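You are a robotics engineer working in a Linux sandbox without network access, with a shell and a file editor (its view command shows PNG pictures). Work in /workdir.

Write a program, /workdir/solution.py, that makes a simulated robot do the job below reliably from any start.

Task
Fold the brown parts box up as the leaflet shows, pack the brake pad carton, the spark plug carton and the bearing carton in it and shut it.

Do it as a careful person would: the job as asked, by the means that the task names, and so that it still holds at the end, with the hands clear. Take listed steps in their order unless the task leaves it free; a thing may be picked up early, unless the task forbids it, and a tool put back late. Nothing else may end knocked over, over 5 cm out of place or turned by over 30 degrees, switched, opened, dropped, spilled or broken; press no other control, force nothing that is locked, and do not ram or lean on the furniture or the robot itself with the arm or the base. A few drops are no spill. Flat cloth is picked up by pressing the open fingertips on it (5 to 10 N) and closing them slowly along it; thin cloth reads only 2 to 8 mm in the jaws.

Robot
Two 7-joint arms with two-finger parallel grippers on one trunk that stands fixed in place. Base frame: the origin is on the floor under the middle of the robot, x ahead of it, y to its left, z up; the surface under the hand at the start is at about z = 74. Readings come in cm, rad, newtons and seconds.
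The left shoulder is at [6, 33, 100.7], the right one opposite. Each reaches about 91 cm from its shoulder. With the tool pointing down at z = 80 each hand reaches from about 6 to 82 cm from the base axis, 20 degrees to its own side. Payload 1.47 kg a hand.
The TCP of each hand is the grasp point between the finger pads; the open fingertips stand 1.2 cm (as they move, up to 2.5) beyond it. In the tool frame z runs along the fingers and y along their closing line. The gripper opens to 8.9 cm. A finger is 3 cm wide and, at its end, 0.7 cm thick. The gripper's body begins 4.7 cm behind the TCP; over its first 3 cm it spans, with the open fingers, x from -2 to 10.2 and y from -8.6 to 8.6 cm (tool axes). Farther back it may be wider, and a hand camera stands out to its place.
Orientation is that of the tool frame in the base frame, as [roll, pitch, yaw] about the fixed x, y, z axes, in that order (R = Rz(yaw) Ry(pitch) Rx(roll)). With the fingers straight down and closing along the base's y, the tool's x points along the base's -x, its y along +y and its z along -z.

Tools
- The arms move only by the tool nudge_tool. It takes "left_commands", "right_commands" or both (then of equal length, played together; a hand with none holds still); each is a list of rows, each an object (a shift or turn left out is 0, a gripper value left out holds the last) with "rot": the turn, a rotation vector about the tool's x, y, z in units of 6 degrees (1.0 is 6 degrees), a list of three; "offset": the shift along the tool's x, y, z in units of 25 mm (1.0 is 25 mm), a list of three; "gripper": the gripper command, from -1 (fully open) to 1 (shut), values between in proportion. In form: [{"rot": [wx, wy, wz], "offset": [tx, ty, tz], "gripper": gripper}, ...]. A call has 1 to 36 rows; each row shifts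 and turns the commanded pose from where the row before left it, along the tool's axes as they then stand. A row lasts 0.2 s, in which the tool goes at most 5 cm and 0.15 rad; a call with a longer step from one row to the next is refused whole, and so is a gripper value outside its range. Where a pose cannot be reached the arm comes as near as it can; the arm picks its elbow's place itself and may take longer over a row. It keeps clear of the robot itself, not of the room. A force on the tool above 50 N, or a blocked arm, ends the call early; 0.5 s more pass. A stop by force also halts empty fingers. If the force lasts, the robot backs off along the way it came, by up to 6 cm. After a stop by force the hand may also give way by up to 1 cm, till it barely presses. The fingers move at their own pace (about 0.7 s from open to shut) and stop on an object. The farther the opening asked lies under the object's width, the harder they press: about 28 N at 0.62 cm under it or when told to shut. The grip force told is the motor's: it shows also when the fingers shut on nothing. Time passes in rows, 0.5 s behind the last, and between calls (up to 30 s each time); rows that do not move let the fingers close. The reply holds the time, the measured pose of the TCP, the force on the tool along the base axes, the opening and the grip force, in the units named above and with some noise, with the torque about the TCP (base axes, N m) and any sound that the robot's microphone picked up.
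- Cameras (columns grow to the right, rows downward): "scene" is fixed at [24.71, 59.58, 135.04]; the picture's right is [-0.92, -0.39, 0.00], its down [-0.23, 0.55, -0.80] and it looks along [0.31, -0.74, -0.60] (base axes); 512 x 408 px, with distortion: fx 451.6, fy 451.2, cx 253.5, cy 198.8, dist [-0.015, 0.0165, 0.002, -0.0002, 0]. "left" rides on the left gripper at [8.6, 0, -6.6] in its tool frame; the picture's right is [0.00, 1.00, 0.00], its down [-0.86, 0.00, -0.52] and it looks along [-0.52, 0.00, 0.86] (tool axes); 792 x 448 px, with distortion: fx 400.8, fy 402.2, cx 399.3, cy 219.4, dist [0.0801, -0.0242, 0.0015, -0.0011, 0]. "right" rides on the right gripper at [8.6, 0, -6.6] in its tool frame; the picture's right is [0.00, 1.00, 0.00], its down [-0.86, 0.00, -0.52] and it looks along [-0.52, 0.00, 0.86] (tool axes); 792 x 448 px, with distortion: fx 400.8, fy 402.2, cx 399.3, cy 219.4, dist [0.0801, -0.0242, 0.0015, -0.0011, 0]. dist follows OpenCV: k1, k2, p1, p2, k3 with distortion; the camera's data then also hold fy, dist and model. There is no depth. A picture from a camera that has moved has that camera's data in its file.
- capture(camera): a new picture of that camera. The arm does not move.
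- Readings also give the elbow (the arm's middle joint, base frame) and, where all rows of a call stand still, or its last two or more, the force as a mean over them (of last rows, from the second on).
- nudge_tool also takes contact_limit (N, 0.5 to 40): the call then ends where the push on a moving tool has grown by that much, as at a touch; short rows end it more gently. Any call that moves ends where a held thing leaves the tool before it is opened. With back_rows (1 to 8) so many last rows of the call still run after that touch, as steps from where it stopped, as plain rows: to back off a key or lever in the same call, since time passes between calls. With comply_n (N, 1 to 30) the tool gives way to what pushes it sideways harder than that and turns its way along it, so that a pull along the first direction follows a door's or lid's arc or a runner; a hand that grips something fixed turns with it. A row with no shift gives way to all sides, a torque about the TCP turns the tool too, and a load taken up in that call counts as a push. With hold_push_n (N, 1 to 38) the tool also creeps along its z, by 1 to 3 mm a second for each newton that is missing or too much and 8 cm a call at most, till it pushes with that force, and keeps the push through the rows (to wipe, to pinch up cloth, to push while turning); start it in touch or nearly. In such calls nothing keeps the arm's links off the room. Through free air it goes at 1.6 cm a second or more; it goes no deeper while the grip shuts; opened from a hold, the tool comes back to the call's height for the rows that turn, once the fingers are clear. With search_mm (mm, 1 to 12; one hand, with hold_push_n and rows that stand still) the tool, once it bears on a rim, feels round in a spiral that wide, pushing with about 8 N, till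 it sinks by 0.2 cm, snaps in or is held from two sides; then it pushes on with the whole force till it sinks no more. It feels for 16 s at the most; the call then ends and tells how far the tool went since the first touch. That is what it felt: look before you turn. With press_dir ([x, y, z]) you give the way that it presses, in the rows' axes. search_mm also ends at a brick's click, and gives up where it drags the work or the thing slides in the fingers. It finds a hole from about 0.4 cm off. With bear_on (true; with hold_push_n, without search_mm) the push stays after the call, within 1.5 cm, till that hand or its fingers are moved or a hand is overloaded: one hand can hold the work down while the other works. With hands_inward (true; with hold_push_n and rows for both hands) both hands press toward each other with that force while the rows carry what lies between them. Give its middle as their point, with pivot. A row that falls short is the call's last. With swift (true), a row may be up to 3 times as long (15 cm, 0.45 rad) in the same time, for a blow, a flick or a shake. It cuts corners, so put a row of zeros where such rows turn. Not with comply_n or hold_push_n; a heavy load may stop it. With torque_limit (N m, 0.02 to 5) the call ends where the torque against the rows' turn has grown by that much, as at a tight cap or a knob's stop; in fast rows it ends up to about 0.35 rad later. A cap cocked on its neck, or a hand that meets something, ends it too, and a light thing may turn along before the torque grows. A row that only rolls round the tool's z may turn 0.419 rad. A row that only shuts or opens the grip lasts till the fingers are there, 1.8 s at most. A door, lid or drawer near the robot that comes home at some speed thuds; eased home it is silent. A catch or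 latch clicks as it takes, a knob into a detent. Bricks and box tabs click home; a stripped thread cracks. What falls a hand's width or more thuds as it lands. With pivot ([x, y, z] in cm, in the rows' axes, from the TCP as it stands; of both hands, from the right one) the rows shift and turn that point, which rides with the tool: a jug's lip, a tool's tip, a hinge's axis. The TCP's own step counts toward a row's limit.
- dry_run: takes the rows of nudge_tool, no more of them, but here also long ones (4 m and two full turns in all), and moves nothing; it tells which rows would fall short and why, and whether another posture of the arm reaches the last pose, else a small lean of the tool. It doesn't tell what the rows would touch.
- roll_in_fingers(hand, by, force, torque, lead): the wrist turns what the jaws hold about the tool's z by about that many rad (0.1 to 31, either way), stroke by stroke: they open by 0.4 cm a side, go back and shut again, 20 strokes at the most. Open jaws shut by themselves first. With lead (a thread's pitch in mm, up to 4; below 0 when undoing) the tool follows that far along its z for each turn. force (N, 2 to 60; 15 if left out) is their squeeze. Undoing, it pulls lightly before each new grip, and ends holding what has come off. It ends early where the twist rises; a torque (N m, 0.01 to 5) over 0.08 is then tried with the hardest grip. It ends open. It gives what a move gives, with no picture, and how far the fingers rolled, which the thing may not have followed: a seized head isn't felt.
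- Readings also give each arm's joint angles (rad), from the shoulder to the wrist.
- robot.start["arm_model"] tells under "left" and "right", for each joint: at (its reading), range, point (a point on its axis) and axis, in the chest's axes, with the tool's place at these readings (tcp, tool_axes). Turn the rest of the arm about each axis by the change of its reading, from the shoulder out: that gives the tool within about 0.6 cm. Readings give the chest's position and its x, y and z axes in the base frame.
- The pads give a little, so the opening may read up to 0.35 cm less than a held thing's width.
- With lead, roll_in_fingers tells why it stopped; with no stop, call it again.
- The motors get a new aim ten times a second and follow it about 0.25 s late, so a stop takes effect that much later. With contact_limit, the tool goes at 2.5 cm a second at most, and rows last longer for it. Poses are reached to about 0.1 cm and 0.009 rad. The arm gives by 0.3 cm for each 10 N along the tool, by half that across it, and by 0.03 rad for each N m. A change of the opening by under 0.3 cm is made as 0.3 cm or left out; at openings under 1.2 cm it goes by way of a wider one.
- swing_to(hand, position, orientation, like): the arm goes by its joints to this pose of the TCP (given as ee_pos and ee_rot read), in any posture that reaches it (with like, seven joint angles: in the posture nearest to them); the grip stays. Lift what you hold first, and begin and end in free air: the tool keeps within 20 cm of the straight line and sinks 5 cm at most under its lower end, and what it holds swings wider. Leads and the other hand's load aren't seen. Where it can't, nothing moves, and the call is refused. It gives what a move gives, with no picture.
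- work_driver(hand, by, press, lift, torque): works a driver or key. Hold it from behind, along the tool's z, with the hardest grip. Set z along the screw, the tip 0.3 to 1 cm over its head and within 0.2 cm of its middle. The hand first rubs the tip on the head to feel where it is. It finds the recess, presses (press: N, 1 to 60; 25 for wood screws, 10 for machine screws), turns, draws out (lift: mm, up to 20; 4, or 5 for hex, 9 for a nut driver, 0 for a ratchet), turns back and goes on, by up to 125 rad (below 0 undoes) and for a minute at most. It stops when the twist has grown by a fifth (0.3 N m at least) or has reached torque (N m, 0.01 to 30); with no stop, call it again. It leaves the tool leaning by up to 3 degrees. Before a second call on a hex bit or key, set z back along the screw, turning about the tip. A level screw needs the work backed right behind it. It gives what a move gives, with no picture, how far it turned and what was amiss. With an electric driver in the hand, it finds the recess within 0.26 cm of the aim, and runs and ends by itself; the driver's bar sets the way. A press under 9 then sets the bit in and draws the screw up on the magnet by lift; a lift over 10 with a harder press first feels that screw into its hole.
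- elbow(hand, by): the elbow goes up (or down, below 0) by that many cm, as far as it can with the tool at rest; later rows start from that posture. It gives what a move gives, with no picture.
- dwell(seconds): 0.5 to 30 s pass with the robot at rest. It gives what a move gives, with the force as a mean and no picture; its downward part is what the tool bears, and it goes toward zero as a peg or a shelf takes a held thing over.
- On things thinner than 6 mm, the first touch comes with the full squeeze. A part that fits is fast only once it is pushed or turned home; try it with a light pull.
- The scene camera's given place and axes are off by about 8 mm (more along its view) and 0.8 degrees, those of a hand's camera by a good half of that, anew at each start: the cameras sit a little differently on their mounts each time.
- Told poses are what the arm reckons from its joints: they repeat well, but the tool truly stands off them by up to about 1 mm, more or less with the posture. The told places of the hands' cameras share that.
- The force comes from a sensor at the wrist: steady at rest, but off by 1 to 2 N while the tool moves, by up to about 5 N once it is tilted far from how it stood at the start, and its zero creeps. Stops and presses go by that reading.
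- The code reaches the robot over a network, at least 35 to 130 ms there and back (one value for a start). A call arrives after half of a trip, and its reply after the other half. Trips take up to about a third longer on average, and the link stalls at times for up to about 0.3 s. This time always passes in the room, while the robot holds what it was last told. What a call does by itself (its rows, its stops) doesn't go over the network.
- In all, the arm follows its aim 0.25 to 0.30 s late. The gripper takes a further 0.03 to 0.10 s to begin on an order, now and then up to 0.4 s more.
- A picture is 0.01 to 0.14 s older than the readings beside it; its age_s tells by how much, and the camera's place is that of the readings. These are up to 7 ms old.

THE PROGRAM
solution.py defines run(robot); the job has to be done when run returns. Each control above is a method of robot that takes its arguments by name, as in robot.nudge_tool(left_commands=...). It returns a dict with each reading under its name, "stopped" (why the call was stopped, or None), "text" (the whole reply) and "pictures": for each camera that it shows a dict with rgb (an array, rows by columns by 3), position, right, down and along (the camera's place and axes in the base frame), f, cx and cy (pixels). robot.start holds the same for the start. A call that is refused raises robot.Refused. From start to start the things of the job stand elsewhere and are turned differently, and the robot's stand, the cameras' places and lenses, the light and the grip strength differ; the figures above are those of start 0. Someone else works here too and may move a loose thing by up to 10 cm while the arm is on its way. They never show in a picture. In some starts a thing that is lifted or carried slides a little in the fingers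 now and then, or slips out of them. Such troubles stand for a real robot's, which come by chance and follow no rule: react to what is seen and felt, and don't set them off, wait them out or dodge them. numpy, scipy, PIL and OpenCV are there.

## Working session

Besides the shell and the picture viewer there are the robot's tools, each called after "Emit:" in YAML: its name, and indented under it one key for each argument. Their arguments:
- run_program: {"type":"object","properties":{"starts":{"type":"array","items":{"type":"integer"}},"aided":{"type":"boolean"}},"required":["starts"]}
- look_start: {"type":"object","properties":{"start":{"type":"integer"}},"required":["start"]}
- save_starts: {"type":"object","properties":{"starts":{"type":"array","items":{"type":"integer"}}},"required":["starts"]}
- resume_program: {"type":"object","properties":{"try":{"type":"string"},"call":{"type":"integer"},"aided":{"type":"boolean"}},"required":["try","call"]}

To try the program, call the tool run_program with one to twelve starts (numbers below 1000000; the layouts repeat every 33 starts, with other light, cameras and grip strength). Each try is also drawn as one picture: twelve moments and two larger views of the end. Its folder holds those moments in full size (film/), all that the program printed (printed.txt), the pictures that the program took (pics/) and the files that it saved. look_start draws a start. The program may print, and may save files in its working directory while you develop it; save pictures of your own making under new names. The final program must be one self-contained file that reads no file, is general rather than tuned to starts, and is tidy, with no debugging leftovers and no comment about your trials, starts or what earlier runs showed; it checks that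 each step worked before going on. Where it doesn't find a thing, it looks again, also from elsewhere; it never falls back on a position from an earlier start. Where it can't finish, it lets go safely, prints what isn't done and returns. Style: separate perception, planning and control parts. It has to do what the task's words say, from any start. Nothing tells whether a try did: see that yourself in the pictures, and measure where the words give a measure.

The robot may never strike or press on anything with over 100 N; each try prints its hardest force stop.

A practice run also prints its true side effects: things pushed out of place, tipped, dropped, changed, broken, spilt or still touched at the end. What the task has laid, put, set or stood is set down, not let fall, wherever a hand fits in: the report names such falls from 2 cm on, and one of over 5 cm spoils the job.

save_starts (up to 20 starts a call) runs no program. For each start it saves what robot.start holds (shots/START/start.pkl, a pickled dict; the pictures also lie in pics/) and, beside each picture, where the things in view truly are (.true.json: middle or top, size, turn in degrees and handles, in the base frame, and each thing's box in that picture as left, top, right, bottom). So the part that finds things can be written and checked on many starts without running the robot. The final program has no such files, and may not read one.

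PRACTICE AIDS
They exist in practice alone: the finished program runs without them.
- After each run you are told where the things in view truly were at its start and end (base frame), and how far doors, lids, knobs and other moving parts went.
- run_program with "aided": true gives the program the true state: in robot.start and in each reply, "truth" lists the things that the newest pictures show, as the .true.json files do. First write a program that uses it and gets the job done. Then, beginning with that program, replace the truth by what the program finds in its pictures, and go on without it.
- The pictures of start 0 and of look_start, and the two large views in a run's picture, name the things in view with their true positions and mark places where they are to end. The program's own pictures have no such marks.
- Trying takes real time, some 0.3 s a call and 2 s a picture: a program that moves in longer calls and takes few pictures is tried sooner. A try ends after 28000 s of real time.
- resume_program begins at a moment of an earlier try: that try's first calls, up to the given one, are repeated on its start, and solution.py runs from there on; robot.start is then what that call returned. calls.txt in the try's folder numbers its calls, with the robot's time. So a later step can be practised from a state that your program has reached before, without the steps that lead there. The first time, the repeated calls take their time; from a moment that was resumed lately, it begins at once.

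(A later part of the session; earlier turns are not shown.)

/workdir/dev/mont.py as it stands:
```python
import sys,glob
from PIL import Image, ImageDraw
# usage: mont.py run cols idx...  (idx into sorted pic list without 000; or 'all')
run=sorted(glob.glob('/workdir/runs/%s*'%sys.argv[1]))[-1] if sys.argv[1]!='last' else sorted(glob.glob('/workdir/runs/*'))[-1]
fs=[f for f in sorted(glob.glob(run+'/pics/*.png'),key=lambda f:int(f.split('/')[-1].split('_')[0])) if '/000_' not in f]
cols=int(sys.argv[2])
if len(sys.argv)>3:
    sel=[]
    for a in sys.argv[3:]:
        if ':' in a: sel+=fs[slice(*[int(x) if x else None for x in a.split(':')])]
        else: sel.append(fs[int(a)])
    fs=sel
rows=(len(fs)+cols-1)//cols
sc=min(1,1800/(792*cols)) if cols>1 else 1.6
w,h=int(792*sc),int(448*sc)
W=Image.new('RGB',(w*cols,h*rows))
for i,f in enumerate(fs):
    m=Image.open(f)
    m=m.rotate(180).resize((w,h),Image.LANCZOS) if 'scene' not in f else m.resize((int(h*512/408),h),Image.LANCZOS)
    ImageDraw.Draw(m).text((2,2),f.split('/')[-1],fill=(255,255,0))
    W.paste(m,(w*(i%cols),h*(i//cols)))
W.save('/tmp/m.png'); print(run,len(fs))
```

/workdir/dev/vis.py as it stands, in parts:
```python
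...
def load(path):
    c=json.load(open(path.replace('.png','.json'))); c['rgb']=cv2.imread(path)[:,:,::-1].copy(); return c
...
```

Emit:
run_program:
  starts: [12]
  aided: true

```text
start 12: the program ran to its end; ended at 112 s after 57 calls; force stops 0; side effects: kitbox is still touched; picture: runs/008_start12/film.png
truly, at the start (base frame, cm): brown parts box middle [48.0, -3.3, 74.1], turned -92.0 degrees; brake pad carton middle [39.2, -27.3, 75.3], turned -164.0 degrees; brown parts box inside top [48.2, -3.3, 74.3], turned -92.0 degrees; spark plug carton middle [40.3, 28.3, 75.2], turned -103.0 degrees; bearing carton middle [48.7, 30.6, 75.0], turned -104.0 degrees; brown parts box right side middle [47.6, -14.6, 74.1], turned to 0.0 degrees (shut 90.0, open 0.0); brown parts box left side middle [48.5, 8.0, 74.1], turned to 0.0 degrees (shut 90.0, open 0.0); brown parts box left front ear middle [39.0, 8.4, 74.1], turned to -0.0 degrees (shut 90.0, open 0.0); brown parts box right front ear middle [38.0, -14.2, 74.1], turned to -0.0 degrees (shut 90.0, open 0.0); brown parts box front wall middle [38.7, -2.9, 74.1], turned to -0.0 degrees (shut 90.0, open 0.0); brown parts box wall top middle [36.2, -2.8, 74.1], turned to -0.0 degrees (shut 90.0, open 0.0); brown parts box right back ear middle [56.8, -15.0, 74.1], turned to 0.0 degrees (shut 90.0, open 0.0); brown parts box left back ear middle [57.8, 7.6, 74.1], turned to 0.0 degrees (shut 90.0, open 0.0); brown parts box inner wall middle [33.8, -2.7, 74.1], turned to 0.0 degrees (shut 90.0, open 0.0); brown parts box back wall middle [57.3, -3.7, 74.1], turned to -0.0 degrees (shut 90.0, open 0.0); brown parts box right lid wing middle [66.0, -14.4, 74.1], turned to 0.0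 degrees (shut 90.0, open 0.0)
truly, at the end (base frame, cm): brown parts box middle [48.0, -3.2, 74.1], turned -93.0 degrees; brake pad carton middle [39.2, -27.3, 75.3], turned -164.0 degrees; brown parts box inside top [48.1, -3.3, 74.3], turned -93.0 degrees; spark plug carton middle [40.3, 28.3, 75.2], turned -103.0 degrees; bearing carton middle [48.7, 30.6, 75.0], turned -104.0 degrees; brown parts box right side middle [47.5, -14.5, 74.3], turned to 5.3 degrees (shut 90.0, open 0.0); brown parts box left side middle [48.5, 8.1, 74.2], turned to 0.1 degrees (shut 90.0, open 0.0); brown parts box back wall middle [57.3, -3.7, 74.1], turned to 0.1 degrees (shut 90.0, open 0.0); brown parts box right front ear middle [37.9, -14.1, 74.3], turned to -0.0 degrees (shut 90.0, open 0.0); brown parts box left back ear middle [57.7, 7.6, 74.2], turned to 0.2 degrees (shut 90.0, open 0.0); brown parts box right back ear middle [56.7, -14.9, 74.3], turned to 0.0 degrees (shut 90.0, open 0.0); brown parts box front wall middle [38.7, -2.8, 74.1], turned to 0.0 degrees (shut 90.0, open 0.0); brown parts box left front ear middle [39.0, 8.5, 74.2], turned to -0.0 degrees (shut 90.0, open 0.0); brown parts box wall top middle [36.2, -2.7, 74.2], turned to -0.0 degrees (shut 90.0, open 0.0); brown parts box inner wall middle [33.7, -2.6, 74.2], turned to -0.0 degrees (shut 90.0, open 0.0); brown parts box lid middle [66.1, -4.1, 74.2], turned to -0.1 degrees (shut 90.0, open 0.0)
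truly, parts that move: brown parts box right side turns from 90 (shut) to 0 (open) degrees: 0 at the start, 0 to 17.4 on the way, 5.3 at the end; brown parts box left side turns from 90 (shut) to 0 (open) degrees: 0 at the start, 0 to 0.1 on the way, 0.1 at the end; brown parts box left front ear turns from 90 (shut) to 0 (open) degrees: -0 at the start, -0 to -0 on the way, -0 at the end; brown parts box right front ear turns from 90 (shut) to 0 (open) degrees: -0 at the start, -0 to -0 on the way, -0 at the end; brown parts box front wall turns from 90 (shut) to 0 (open) degrees: -0 at the start, -0 to -0 on the way, 0 at the end; brown parts box wall top turns from 90 (shut) to 0 (open) degrees: -0 at the start, -0 to -0 on the way, -0 at the end; brown parts box right back ear turns from 90 (shut) to 0 (open) degrees: 0 at the start, 0 to 0.1 on the way, 0 at the end; brown parts box left back ear turns from 90 (shut) to 0 (open) degrees: 0 at the start, 0 to 0.2 on the way, 0.2 at the end
 -10.42  -1.4 ] op 8.92 0.6
    dF [ -0.25 -10.32  -1.7 ]
   look {'BOX': ([48.0, -3.2, 74.1], -93.0, 0), 'right side': 17.4}
arc 30 right t 20.5 at [ -1.06 -12.2    2.26] cmd [ -1.   -12.19   2.18] F [ 0.01 -0.3  -0.1 ] op 8.88 0.1
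    dF [-0.09 -0.2  -0.4 ]
   look {'BOX': ([48.0, -3.2, 74.1], -93.0, 0), 'right side': 5.9}
arc 40 right t 22.5 at [ -1.   -11.94   2.83] cmd [ -1.   -11.94   2.8 ] F [-0.19 -0.21  0.1 ] op 8.88 0.0
    dF [-0.3  -0.11 -0.2 ]
   look {'BOX': ([48.0, -3.2, 74.1], -93.0, 0), 'right side': 5.9}
arc 50 right t 24.5 at [ -1.   -11.52   3.41] cmd [ -1.   -11.49   3.34] F [-0.11  0.2  -0.1 ] op 8.88 0.2
    dF [-0.21  0.29 -0.4 ]
   look {'BOX': ([48.0, -3.2, 74.1], -93.0, 0), 'right side': 5.9}
   look {'BOX': ([48.0, -3.2, 74.1], -93.0, 0), 'right side': 5.9}
   dF-10 [-0.2  -0.11 -0.3 ]
arc 60 right t 37.7 at [ -1.04 -10.94   3.14] cmd [ -1.   -10.85   3.08] F [ 0.3  -0.09  0.3 ] op 0.0 22.5
   dF [ 0.01 -0.2   0.  ]
   look {'BOX': ([48.0, -3.2, 74.1], -93.0, 0), 'right side': 5.2}
   dF back 10 [-0.02  0.4   0.1 ]
   look {'BOX': ([48.0, -3.2, 74.1], -93.0, 0), 'right side': 2.9}
   dF-10 [-0.4  -0.12  0.  ]
arc 88 right t 47.3 at [-1.02 -9.29  3.62] cmd [-1.   -9.27  3.54] F [0.3  0.01 0.2 ] op 0.0 22.7
   dF [ 0.  -0.1 -0.1]
   look {'BOX': ([48.0, -3.2, 74.1], -93.0, 0), 'right side': 5.2}
   dF back 10 [-0.21  0.29 -0.1 ]
   look {'BOX': ([48.0, -3.2, 74.1], -93.0, 0), 'right side': 5.2}
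   dF-10 [-0.1 -0.  -0.1]
arc 88 right t 56.0 at [-1.05 -9.3   3.58] cmd [-1.   -9.27  3.54] F [0.29 0.21 0.3 ] op 0.0 22.8
   dF [-0.   0.1  0. ]
   dF waited [-0.1 -0.1  0.1]
   look {'BOX': ([48.0, -3.2, 74.1], -93.0, 0), 'right side': 5.3}
   dF back 10 [-0.2  -0.01  0.  ]
   look {'BOX': ([48.0, -3.2, 74.1], -93.0, 0), 'right side': 5.3}
   dF-10 [-0.2  -0.11 -0.1 ]
arc 105 right t 77.8 at [-1.01 -8.28  3.51] cmd [-1.   -8.27  3.42] F [0.  0.  0.4] op 0.0 22.9
   dF [-0.3  -0.11  0.1 ]
   look {'BOX': ([48.0, -3.2, 74.1], -93.0, 0), 'right side': 5.3}
   dF back 10 [-0.21  0.19 -0.1 ]
   look {'BOX': ([48.0, -3.2, 74.1], -93.0, 0), 'right side': 5.3}
   dF-10 [-0.01  0.3   0.  ]
arc 115 right t 87.4 at [-1.04 -7.74  3.32] cmd [-1.   -7.71  3.22] F [-0.01  0.2   0.4 ] op 0.0 22.7
   dF [-0.3   0.09  0.1 ]
   look {'BOX': ([48.0, -3.2, 74.1], -93.0, 0), 'right side': 5.3}
   dF back 10 [-0.11  0.2  -0.5 ]
   look {'BOX': ([48.0, -3.2, 74.1], -93.0, 0), 'right side': 5.3}
   look {'BOX': ([48.0, -3.2, 74.1], -93.0, 0), 'right side': 5.3}
```

```bash
cd /workdir; head -24 $(ls -d runs/* | tail -1)/printed.txt; python3 dev/mont.py last 3 1:6 10 12:15
```

```text
box [48.   -3.35 74.  ] -2.503139779584899
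bear left t 6.8 at [1.91 3.04 0.35] cmd [1.91 3.04 0.35] F [ 1.41 -0.14 27.7 ] op 0.0 21.1
down right t 10.7 at [ -1.03 -14.07   0.05] cmd [ -1.   -14.1   -0.12] F [-0.27 -0.71  2.7 ] op 8.88 0.4
edge right t 12.9 at [ -1.04 -13.34   0.06] cmd [ -1. -13.   0.] F [-0.37 -5.22  1.4 ] op 8.88 0.1
edge right t 14.6 at [ -1.04 -13.32   0.06] cmd [ -1.   -12.55   0.  ] F [ -1.05 -12.66   3.9 ] op 8.92 0.1
arc 10 right t 16.5 at [ -1.09 -13.23   0.6 ] cmd [ -1.   -12.48   0.76] F [ -0.14 -10.62  -0.8 ] op 8.92 0.3
    dF [ -0.24 -10.52  -1.1 ]
   look {'BOX': ([48.0, -3.3, 74.1], -93.0, 0), 'right side': 7.5}
arc 20 right t 18.5 at [ -1.09 -13.03   1.31] cmd [ -1.   -12.32   1.49] F [ -0.15 -10.42  -1.4 ] op 8.92 0.6
    dF [ -0.25 -10.32  -1.7 ]
   look {'BOX': ([48.0, -3.2, 74.1], -93.0, 0), 'right side': 17.4}
arc 30 right t 20.5 at [ -1.06 -12.2    2.26] cmd [ -1.   -12.19   2.18] F [ 0.01 -0.3  -0.1 ] op 8.88 0.1
    dF [-0.09 -0.2  -0.4 ]
   look {'BOX': ([48.0, -3.2, 74.1], -93.0, 0), 'right side': 5.9}
arc 40 right t 22.5 at [ -1.   -11.94   2.83] cmd [ -1.   -11.94   2.8 ] F [-0.19 -0.21  0.1 ] op 8.88 0.0
    dF [-0.3  -0.11 -0.2 ]
   look {'BOX': ([48.0, -3.2, 74.1], -93.0, 0), 'right side': 5.9}
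arc 50 right t 24.5 at [ -1.   -11.52   3.41] cmd [ -1.   -11.49   3.34] F [-0.11  0.2  -0.1 ] op 8.88 0.2
    dF [-0.21  0.29 -0.4 ]
   look {'BOX': ([48.0, -3.2, 74.1], -93.0, 0), 'right side': 5.9}
   look {'BOX': ([48.0, -3.2, 74.1], -93.0, 0), 'right side': 5.9}
   dF-10 [-0.2  -0.11 -0.3 ]
arc 60 right t 37.7 at [ -1.04 -10.94   3.14] cmd [ -1.   -10.85   3.08] F [ 0.3  -0.09  0.3 ] op 0.0 22.5
   dF [ 0.01 -0.2   0.  ]
/workdir/runs/008_start12 9
```

View /tmp/m.png

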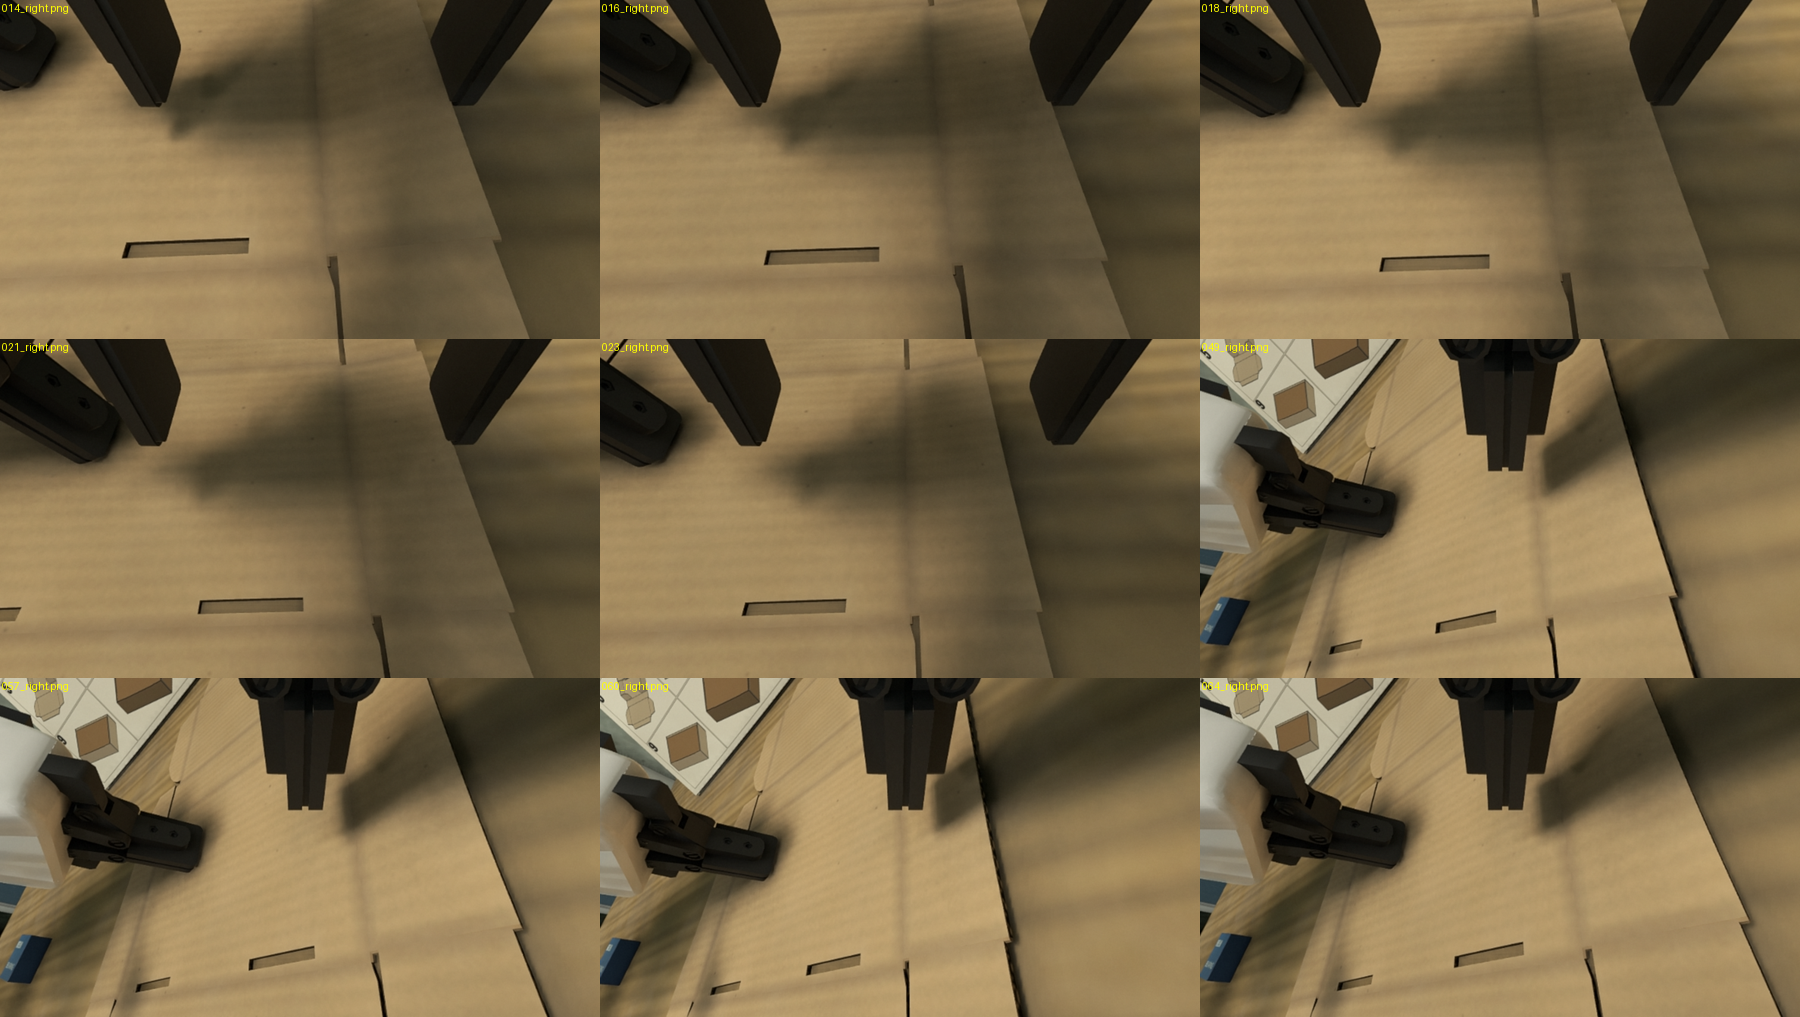

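```bash
cd /workdir; ls; ls runs; cat dev/lib0.py; echo ------; cat dev/e.py
```

```text
dev
pics
runs
shots
solution.py
start0
002_start0
003_start0
004_start0
005_start0
006_start0
007_start10
007_start12
007_start2
007_start8
008_start12
import numpy as np, cv2, json
from scipy.spatial.transform import Rotation as Rot
np.set_printoptions(precision=2,suppress=True,linewidth=200)
DOWN = np.array([[-1.,0,0],[0,1,0],[0,0,-1]])
def rz(a): return Rot.from_euler('z',a,degrees=True).as_matrix()
def ry(a): return Rot.from_euler('y',a,degrees=True).as_matrix()
def rx(a): return Rot.from_euler('x',a,degrees=True).as_matrix()
H=('left','right')
def tiplen(op):
    y=(op-8.892)/2+3.5465
    return 1.2+np.sqrt(5.5**2-y*y)-4.2039
def gcmd(op): return float(np.clip(1-2*op/8.89,-1,1))
class Bot:
    def __init__(s, robot):
        s.r=robot; s.last=robot.start; s.cmd={h:s.meas(h) for h in H}
        s.o=np.zeros(3); s.B=np.eye(3); s.truth={}; s.note(robot.start)
    def note(s,r):
        for t in r.get('truth') or []: s.truth[t['name'].replace('brown parts box','').strip()]=t
    def setbox(s,o,yaw): s.o=np.array(o,float); s.B=rz(yaw)
    def meas(s,h):
        return np.array(s.last[h+'_ee_pos']), Rot.from_euler('xyz',s.last[h+'_ee_rot']).as_matrix()
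    def sync(s,h): s.cmd[h]=s.meas(h)
    def W(s,p,R,pt=(0,0,0)):
        Rw=s.B@R; return s.o+s.B@np.array(p,float)-Rw@np.array(pt,float),Rw
    def where(s,h,pt=(0,0,0)):
        p,R=s.meas(h); return s.B.T@(p+R@np.array(pt,float)-s.o)
    def force(s,h): return s.B.T@np.array(s.last[h+'_ft_force'])
    def path(s,step=3.0,rstep=0.13,grip={},hold=0,**tg):
        kw={k:tg.pop(k) for k in list(tg) if k not in H}
        tg={h:(v if isinstance(v,list) else [v]) for h,v in tg.items()}
        rows={h:[] for h in tg}; cur={h:s.cmd[h] for h in tg}
        for i in range(max(len(v) for v in tg.values())):
            w={h:v[min(i,len(v)-1)] for h,v in tg.items()}
            n=max(max(int(np.ceil(np.linalg.norm(w[h][0]-cur[h][0])/step-1e-6)),int(np.ceil(Rot.from_matrix(cur[h][1].T@w[h][1]).magnitude()/rstep)),1) for h in tg)
            for h in tg:
                p0,R0=cur[h]; p,R=w[h][:2]
                rv=Rot.from_matrix(R0.T@R).as_rotvec()/n; d=(p-p0)/n; Rc=R0
                for k in range(n):
                    row={'offset':list(Rc.T@d/2.5),'rot':list(np.degrees(rv)/6)}
                    if len(w[h])>2: row['gripper']=gcmd(w[h][2])
                    elif h in grip: row['gripper']=gcmd(grip[h])
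                    rows[h].append(row); Rc=Rc@Rot.from_rotvec(rv).as_matrix()
                cur[h]=(p,R)
        for h in tg: rows[h]+=[{'offset':[0,0,0]}]*hold
        N=len(next(iter(rows.values())))
        for i in range(0,N,36):
            s.last=s.r.nudge_tool(**{h+'_commands':rows[h][i:i+36] for h in tg},**kw)
            if s.last['stopped']: break
        extra=[l for l in s.last['text'].split('\n') if not l.startswith(('t:','left_','right_','chest','left joints','right joints','stops so far'))]
        if extra or s.last['stopped']: print('   >>',s.last['stopped'],extra)
        for h in tg:
            s.cmd[h]=cur[h]
            if s.last['stopped'] or 'out of reach' in s.last['text'] or 'hold_push_n' in kw: s.sync(h)
        return s.last
    def show(s,tag,h,pt=(0,0,0)):
        p,R=s.cmd[h]
        print(tag,h,'t',s.last['t'],'at',s.where(h,pt),'cmd',s.B.T@(p+R@np.array(pt,float)-s.o),'F',s.force(h),'op',s.last[h+'_opening'],s.last[h+'_grasp_force'])
    def look(s,*cams):
        ang={}
        for c in cams:
            r=s.r.capture(camera=c); s.note(r)
            for t in r.get('truth') or []:
                n=t['name'].replace('brown parts box','').strip()
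                if 'now' in t and abs(t['now'])>0.4: ang[n]=t['now']
                if n=='': ang['BOX']=(t['centre'],t['yaw'],t['tilt'])
        print('   look',ang)
T=(0,0,2.4)
def arcpt(hinge,r,a,sgn=-1,x=0):
    a=np.radians(a); return (x,sgn*(hinge+r*np.cos(a)),0.14+r*np.sin(a))
def boxfromtruth(b):
    l=np.array(b.truth['left side']['pivot']); r=np.array(b.truth['right side']['pivot']); v=l-r
    o=(l+r)/2; o[2]=74
    b.setbox(o,np.degrees(np.arctan2(v[1],v[0]))-90); print('box',o,np.degrees(np.arctan2(v[1],v[0]))-90)
EZ=np.array([0,0,1.])
def tool(cam,lean_dir=None,lean=0):
    x=np.array([cam[0],cam[1],0.]); x/=np.linalg.norm(x); z=-EZ
    R=np.column_stack([x,np.cross(z,x),z])
    if lean:
        u=np.array([lean_dir[0],lean_dir[1],0.]); u/=np.linalg.norm(u)
        R=Rot.from_rotvec(np.cross(EZ,u)*np.radians(lean)).as_matrix()@R
    return R
OTHER={'left':'right','right':'left'}; SG={'left':1,'right':-1}
def hold(b,h,xy,R,F=25,z=0.8,op=0,pt=T):
    b.path(**{h:[b.W((*xy,z+2.2),R,pt),b.W((*xy,z),R,pt)]},grip={h:op},hold=1)
    v=np.array([6,33*SG[h],0])-b.cmd[h][0]; v[2]=0; d=0.45*v/np.linalg.norm(v)-EZ; d/=np.linalg.norm(d)
    b.path(**{h:b.cmd[h]},hold=10,hold_push_n=F,bear_on=True,press_dir=list(b.cmd[h][1].T@d)); b.show('bear',h,pt)
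def unhold(b,h,dz=6):
    b.sync(h); p,R=b.cmd[h]; b.path(**{h:(p+[0,0,dz],R)},step=1.5,hold=1); b.sync(h)
def edge_lift(b,h,hinge,u,L,cam,fn=11,lean=4,top=50,dbg=True):
    u=np.array([*u,0.]); hinge=np.array([*hinge,0.])
    R=tool(cam,u,lean); P=(0,4.44*np.sign(R[:,1]@u),1.19)
    at=lambda r,z: b.W(hinge+u*r+EZ*z,R,P)
    b.path(**{h:[at(L+0.8,4),at(L+0.8,0.55)]},grip={h:8.89},hold=2); f0=b.force(h)
    b.path(**{h:at(L+0.6,-0.12)},step=0.12,hold=2); b.show('down',h,P)
    z0=b.where(h,P)[2]-0.05
    r=L-0.5
    for k in range(3):
        b.path(**{h:at(r,z0)},step=0.2,hold=2); b.show('edge',h,P)
        f=(b.force(h)-f0)@u
        if f>fn-1.2: break
        r-=(fn-f)/13
    over=(b.where(h,P)-hinge)@u-r
    def pt(a):
        o=over*np.interp(a,[0,18,45],[1,1,0.35]); a=np.radians(a)
        return at(r+over-L*(1-np.cos(a))-o,z0+L*np.sin(a))
    for a0,a1 in ([(0,10),(10,20),(20,30),(30,40),(40,top)] if dbg else [(0,top)]):
        b.path(**{h:[pt(a) for a in np.linspace(a0,a1,int((a1-a0)/3)+2)[1:]]},hold=2); b.show('arc %d'%a1,h,P); print('    dF',b.force(h)-f0)
        if dbg: b.look(h)
    p=b.where(h,P)
    b.path(**{h:b.W(p+u*2.0,R,P)},step=0.4); b.look(h)
------
def run(robot):
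    b=Bot(robot); boxfromtruth(b)
    h='right'; o='left'; s=-1; u=np.array([0,s,0.])
    RH=tool((-1,0),-u,22)
    b.path(**{o:b.W((2,-s*3,6),RH,T),h:b.W((-1,s*10,8),DOWN)},grip={o:0,h:8.89})
    hold(b,o,(2,-s*3),RH,26)
    edge_lift(b,h,(-1,s*9.15),(0,s),4.35,(-1,0))
    R3=tool((-1,0),u,40); Q=(0,0.5,2.4)
    b.path(right=b.W((-1,-15,5),DOWN,(0,-4.44,1.19)))
    b.path(right=b.W((-1,-15,3),R3,Q),grip={'right':0},hold=3)
    b.path(right=b.W((-1,-14.5,1.5),R3,Q),hold=4); f0=b.force(h)
    a0=15
    for a1,wait in ((60,0),(88,0),(88,10),(105,0),(115,0)):
        b.path(right=[b.W(arcpt(9.15,3.4,a,x=-1),R3,Q) for a in np.linspace(a0,a1-10,6)],step=0.5,hold=4); print('   dF-10',b.force(h)-f0)
        b.path(right=[b.W(arcpt(9.15,3.4,a,x=-1),R3,Q) for a in np.linspace(a1-10,a1,3)],step=0.5,hold=4); b.show('arc %d'%a1,'right',Q); print('   dF',b.force(h)-f0)
        if wait: robot.dwell(seconds=wait); b.path(right=b.cmd[h],hold=4);  print('   dF waited',b.force(h)-f0)
        b.look('right')
        b.path(right=[b.W(arcpt(9.15,3.4,a,x=-1),R3,Q) for a in np.linspace(a1,a1-10,3)],step=0.5,hold=4); print('   dF back 10',b.force(h)-f0)
        b.path(right=[b.W(arcpt(9.15,3.4,a,x=-1),R3,Q) for a in np.linspace(a1-10,a1-45,4)],step=1); a0=a1-45
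        b.look('right')
    robot.dwell(seconds=20); b.look('right','left')
```

```bash
cd /workdir; cat dev/vis.py; cat dev/mont.py; ls shots/12 shots/12/pics; python3 -c "
import json;d=json.load(open('shots/12/pics/000_scene.true.json'));print(json.dumps(d)[:5000])"
```

```text
import numpy as np, cv2, json
def load(path):
    c=json.load(open(path.replace('.png','.json'))); c['rgb']=cv2.imread(path)[:,:,::-1].copy(); return c
def project(c,P):
    P=np.asarray(P,float)-np.array(c['position'])
    z=P@np.array(c['along']); x=P@np.array(c['right'])/z; y=P@np.array(c['down'])/z
    k1,k2,p1,p2,k3=c['dist']; r2=x*x+y*y; k=1+k1*r2+k2*r2*r2+k3*r2**3
    u=x*k+2*p1*x*y+p2*(r2+2*x*x); v=y*k+p1*(r2+2*y*y)+2*p2*x*y
    bad=(z<=0)|(r2>2.0)
    return np.stack([np.where(bad,-1e4,c['f']*u+c['cx']),np.where(bad,-1e4,c['fy']*v+c['cy'])],-1)
def rect(c,o,yaw,xr,yr,z,s=40):
    X,Y=np.meshgrid(np.arange(xr[1],xr[0],-1/s),np.arange(yr[1],yr[0],-1/s),indexing='ij')
    a=np.radians(yaw)
    P=np.stack([o[0]+X*np.cos(a)-Y*np.sin(a),o[1]+X*np.sin(a)+Y*np.cos(a),np.full_like(X,z)],-1)
    uv=project(c,P).astype(np.float32)
    return cv2.remap(c['rgb'],uv[...,0],uv[...,1],cv2.INTER_CUBIC)
def grid(im,xr,yr,s):
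    im=im.copy()
    for x in range(int(np.ceil(xr[0])),int(xr[1])+1):
        r=int(round((xr[1]-x)*s)); 
        for y in range(int(np.ceil(yr[0])),int(yr[1])+1):
            cc=int(round((yr[1]-y)*s)); cv2.circle(im,(cc,r),1,(0,0,255),-1)
        cv2.putText(im,str(x),(0,r+4),0,0.4,(255,255,255),1)
    for y in range(int(np.ceil(yr[0])),int(yr[1])+1):
        cv2.putText(im,str(y),(int((yr[1]-y)*s)-5,12),0,0.4,(255,255,255),1)
    return im
import sys,glob
from PIL import Image, ImageDraw
# usage: mont.py run cols idx...  (idx into sorted pic list without 000; or 'all')
run=sorted(glob.glob('/workdir/runs/%s*'%sys.argv[1]))[-1] if sys.argv[1]!='last' else sorted(glob.glob('/workdir/runs/*'))[-1]
fs=[f for f in sorted(glob.glob(run+'/pics/*.png'),key=lambda f:int(f.split('/')[-1].split('_')[0])) if '/000_' not in f]
cols=int(sys.argv[2])
if len(sys.argv)>3:
    sel=[]
    for a in sys.argv[3:]:
        if ':' in a: sel+=fs[slice(*[int(x) if x else None for x in a.split(':')])]
        else: sel.append(fs[int(a)])
    fs=sel
rows=(len(fs)+cols-1)//cols
sc=min(1,1800/(792*cols)) if cols>1 else 1.6
w,h=int(792*sc),int(448*sc)
W=Image.new('RGB',(w*cols,h*rows))
for i,f in enumerate(fs):
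    m=Image.open(f)
    m=m.rotate(180).resize((w,h),Image.LANCZOS) if 'scene' not in f else m.resize((int(h*512/408),h),Image.LANCZOS)
    ImageDraw.Draw(m).text((2,2),f.split('/')[-1],fill=(255,255,0))
    W.paste(m,(w*(i%cols),h*(i//cols)))
W.save('/tmp/m.png'); print(run,len(fs))
shots/12:
pics
start.pkl

shots/12/pics:
000_left.json
000_left.png
000_left.true.json
000_right.json
000_right.png
000_right.true.json
000_scene.json
000_scene.png
000_scene.true.json
{"time_s": 0.0, "things": [{"name": "brown parts box", "centre": [48.0, -3.3, 74.1], "size": [18.3, 14.3, 0.3], "yaw": -92.0, "tilt": 0, "foot_top_z": [74.0, 74.3], "box": [215, 191, 277, 248]}, {"name": "brake pad carton", "centre": [39.2, -27.3, 75.3], "size": [8.5, 5.2, 2.6], "yaw": -164.0, "tilt": 0, "foot_top_z": [74.0, 76.6], "box": [235, 273, 268, 305]}, {"name": "brown parts box inside", "top": [48.2, -3.3, 74.3], "size": [15.6, 10.6], "yaw": -92.0}, {"name": "spark plug carton", "centre": [40.3, 28.3, 75.2], "size": [8.8, 2.4, 2.4], "yaw": -103.0, "tilt": 0, "foot_top_z": [74.0, 76.4], "box": [182, 143, 192, 158]}, {"name": "bearing carton", "centre": [48.7, 30.6, 75.0], "size": [4.8, 4.8, 2.0], "yaw": -104.0, "tilt": 0, "foot_top_z": [74.0, 76.0], "box": [200, 136, 206, 151]}, {"name": "brown parts box right side", "centre": [47.6, -14.6, 74.1], "moves": "turns", "axis": [-1.0, 0.04, 0.0], "pivot": [47.6, -12.5, 74.1], "now": 0.0, "shut_open": [90.0, 0.0], "box": [236, 234, 282, 259]}, {"name": "brown parts box left side", "centre": [48.5, 8.0, 74.1], "moves": "turns", "axis": [1.0, -0.04, 0.0], "pivot": [48.4, 5.8, 74.1], "now": 0.0, "shut_open": [90.0, 0.0], "box": [211, 186, 244, 203]}, {"name": "brown parts box left front ear", "centre": [39.0, 8.4, 74.1], "handles": [[36.9, 7.6, 74.1]], "moves":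 "turns", "axis": [0.04, 1.0, 0.0], "pivot": [41.7, 8.3, 74.1], "now": -0.0, "shut_open": [90.0, 0.0], "box": [197, 194, 215, 207]}, {"name": "brown parts box right front ear", "centre": [38.0, -14.2, 74.1], "handles": [[36.0, -13.7, 74.1]], "moves": "turns", "axis": [0.04, 1.0, 0.0], "pivot": [40.7, -14.4, 74.1], "now": -0.0, "shut_open": [90.0, 0.0], "box": [220, 249, 241, 263]}, {"name": "brown parts box front wall", "centre": [38.7, -2.9, 74.1], "moves": "turns", "axis": [0.04, 1.0, 0.0], "pivot": [40.9, -3.0, 74.1], "now": -0.0, "shut_open": [90.0, 0.0], "box": [201, 204, 235, 253]}, {"name": "brown parts box wall top", "centre": [36.2, -2.8, 74.1], "moves": "turns", "axis": [0.04, 1.0, 0.0], "pivot": [36.6, -2.8, 74.1], "now": -0.0, "shut_open": [90.0, 0.0], "box": [201, 208, 221, 253]}, {"name": "brown parts box right back ear", "centre": [56.8, -15.0, 74.1], "handles": [[58.6, -14.6, 74.1]], "moves": "turns", "axis": [-0.04, -1.0, 0.0], "pivot": [54.4, -15.0, 74.1], "now": 0.0, "shut_open": [90.0, 0.0], "box": [277, 229, 294, 244]}, {"name": "brown parts box left back ear", "centre": [57.8, 7.6, 74.1], "handles": [[59.5, 6.6, 74.1]], "moves": "turns", "axis": [-0.04, -1.0, 0.0], "pivot": [55.3, 7.8, 74.1], "now": 0.0, "shut_open": [90.0, 0.0], "box": [261, 179, 268, 187]}, {"name": "brown parts box inner wall", "centre": [33.8, -2.7, 74.1], "handles": [[32.5, -2.7, 74.1]], "moves": "turns", "axis": [0.04, 1.0, 0.0], "pivot": [35.9, -2.8, 74.1], "now": 0.0, "shut_open": [90.0, 0.0], "box": [197, 211, 220, 257]}, {"name": "brown parts box back wall", "centre": [57.3, -3.7, 74.1], "moves": "turns", "axis": [-0.04, -1.0, 0.0], "pivot": [55.2, -3.6, 74.1], "now": -0.0, "shut_open": [90.0, 0.0], "box": [260, 186, 289, 233]}, {"name": "brown parts box right lid wing", "centre":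 [66.0, -14.4, 74.1], "handles": [[66.9, -15.5, 74.1]], "moves": "turns", "axis": [-1.0, 0.04, 0.0], "pivot": [65.8, -12.8, 74.1], "now": 0.0, "shut_open": [90.0, 0.0], "box": [291, 216, 324, 233]}]}
```

```bash
cd /workdir; ls start0/pics pics runs/008_start12 runs/008_start12/pics; cat runs/008_start12/printed.txt | cut -c1-220 | head -60
```

```text
pics:

runs/008_start12:
calls.txt
film
film.png
pics
printed.txt
solution.py

runs/008_start12/pics:
000_left.json
000_left.png
000_right.json
000_right.png
000_scene.json
000_scene.png
011_right.json
011_right.png
014_right.json
014_right.png
016_right.json
016_right.png
018_right.json
018_right.png
021_right.json
021_right.png
023_right.json
023_right.png
031_right.json
031_right.png
035_right.json
035_right.png
039_right.json
039_right.png
042_right.json
042_right.png
049_right.json
049_right.png
053_right.json
053_right.png
057_right.json
057_right.png
060_right.json
060_right.png
064_right.json
064_right.png
068_right.json
068_right.png
071_right.json
071_right.png
072_left.json
072_left.png

start0/pics:
000_left.json
000_left.png
000_right.json
000_right.png
000_scene.json
000_scene.png
box [48.   -3.35 74.  ] -2.503139779584899
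bear left t 6.8 at [1.91 3.04 0.35] cmd [1.91 3.04 0.35] F [ 1.41 -0.14 27.7 ] op 0.0 21.1
down right t 10.7 at [ -1.03 -14.07   0.05] cmd [ -1.   -14.1   -0.12] F [-0.27 -0.71  2.7 ] op 8.88 0.4
edge right t 12.9 at [ -1.04 -13.34   0.06] cmd [ -1. -13.   0.] F [-0.37 -5.22  1.4 ] op 8.88 0.1
edge right t 14.6 at [ -1.04 -13.32   0.06] cmd [ -1.   -12.55   0.  ] F [ -1.05 -12.66   3.9 ] op 8.92 0.1
arc 10 right t 16.5 at [ -1.09 -13.23   0.6 ] cmd [ -1.   -12.48   0.76] F [ -0.14 -10.62  -0.8 ] op 8.92 0.3
    dF [ -0.24 -10.52  -1.1 ]
   look {'BOX': ([48.0, -3.3, 74.1], -93.0, 0), 'right side': 7.5}
arc 20 right t 18.5 at [ -1.09 -13.03   1.31] cmd [ -1.   -12.32   1.49] F [ -0.15 -10.42  -1.4 ] op 8.92 0.6
    dF [ -0.25 -10.32  -1.7 ]
   look {'BOX': ([48.0, -3.2, 74.1], -93.0, 0), 'right side': 17.4}
arc 30 right t 20.5 at [ -1.06 -12.2    2.26] cmd [ -1.   -12.19   2.18] F [ 0.01 -0.3  -0.1 ] op 8.88 0.1
    dF [-0.09 -0.2  -0.4 ]
   look {'BOX': ([48.0, -3.2, 74.1], -93.0, 0), 'right side': 5.9}
arc 40 right t 22.5 at [ -1.   -11.94   2.83] cmd [ -1.   -11.94   2.8 ] F [-0.19 -0.21  0.1 ] op 8.88 0.0
    dF [-0.3  -0.11 -0.2 ]
   look {'BOX': ([48.0, -3.2, 74.1], -93.0, 0), 'right side': 5.9}
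arc 50 right t 24.5 at [ -1.   -11.52   3.41] cmd [ -1.   -11.49   3.34] F [-0.11  0.2  -0.1 ] op 8.88 0.2
    dF [-0.21  0.29 -0.4 ]
   look {'BOX': ([48.0, -3.2, 74.1], -93.0, 0), 'right side': 5.9}
   look {'BOX': ([48.0, -3.2, 74.1], -93.0, 0), 'right side': 5.9}
   dF-10 [-0.2  -0.11 -0.3 ]
arc 60 right t 37.7 at [ -1.04 -10.94   3.14] cmd [ -1.   -10.85   3.08] F [ 0.3  -0.09  0.3 ] op 0.0 22.5
   dF [ 0.01 -0.2   0.  ]
   look {'BOX': ([48.0, -3.2, 74.1], -93.0, 0), 'right side': 5.2}
   dF back 10 [-0.02  0.4   0.1 ]
   look {'BOX': ([48.0, -3.2, 74.1], -93.0, 0), 'right side': 2.9}
   dF-10 [-0.4  -0.12  0.  ]
arc 88 right t 47.3 at [-1.02 -9.29  3.62] cmd [-1.   -9.27  3.54] F [0.3  0.01 0.2 ] op 0.0 22.7
   dF [ 0.  -0.1 -0.1]
   look {'BOX': ([48.0, -3.2, 74.1], -93.0, 0), 'right side': 5.2}
   dF back 10 [-0.21  0.29 -0.1 ]
   look {'BOX': ([48.0, -3.2, 74.1], -93.0, 0), 'right side': 5.2}
   dF-10 [-0.1 -0.  -0.1]
arc 88 right t 56.0 at [-1.05 -9.3   3.58] cmd [-1.   -9.27  3.54] F [0.29 0.21 0.3 ] op 0.0 22.8
   dF [-0.   0.1  0. ]
   dF waited [-0.1 -0.1  0.1]
   look {'BOX': ([48.0, -3.2, 74.1], -93.0, 0), 'right side': 5.3}
   dF back 10 [-0.2  -0.01  0.  ]
   look {'BOX': ([48.0, -3.2, 74.1], -93.0, 0), 'right side': 5.3}
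   dF-10 [-0.2  -0.11 -0.1 ]
arc 105 right t 77.8 at [-1.01 -8.28  3.51] cmd [-1.   -8.27  3.42] F [0.  0.  0.4] op 0.0 22.9
   dF [-0.3  -0.11  0.1 ]
   look {'BOX': ([48.0, -3.2, 74.1], -93.0, 0), 'right side': 5.3}
   dF back 10 [-0.21  0.19 -0.1 ]
   look {'BOX': ([48.0, -3.2, 74.1], -93.0, 0), 'right side': 5.3}
   dF-10 [-0.01  0.3   0.  ]
arc 115 right t 87.4 at [-1.04 -7.74  3.32] cmd [-1.   -7.71  3.22] F [-0.01  0.2   0.4 ] op 0.0 22.7
   dF [-0.3   0.09  0.1 ]
   look {'BOX': ([48.0, -3.2, 74.1], -93.0, 0), 'right side': 5.3}
   dF back 10 [-0.11  0.2  -0.5 ]
   look {'BOX': ([48.0, -3.2, 74.1], -93.0, 0), 'right side': 5.3}
   look {'BOX': ([48.0, -3.2, 74.1], -93.0, 0), 'right side': 5.3}
```

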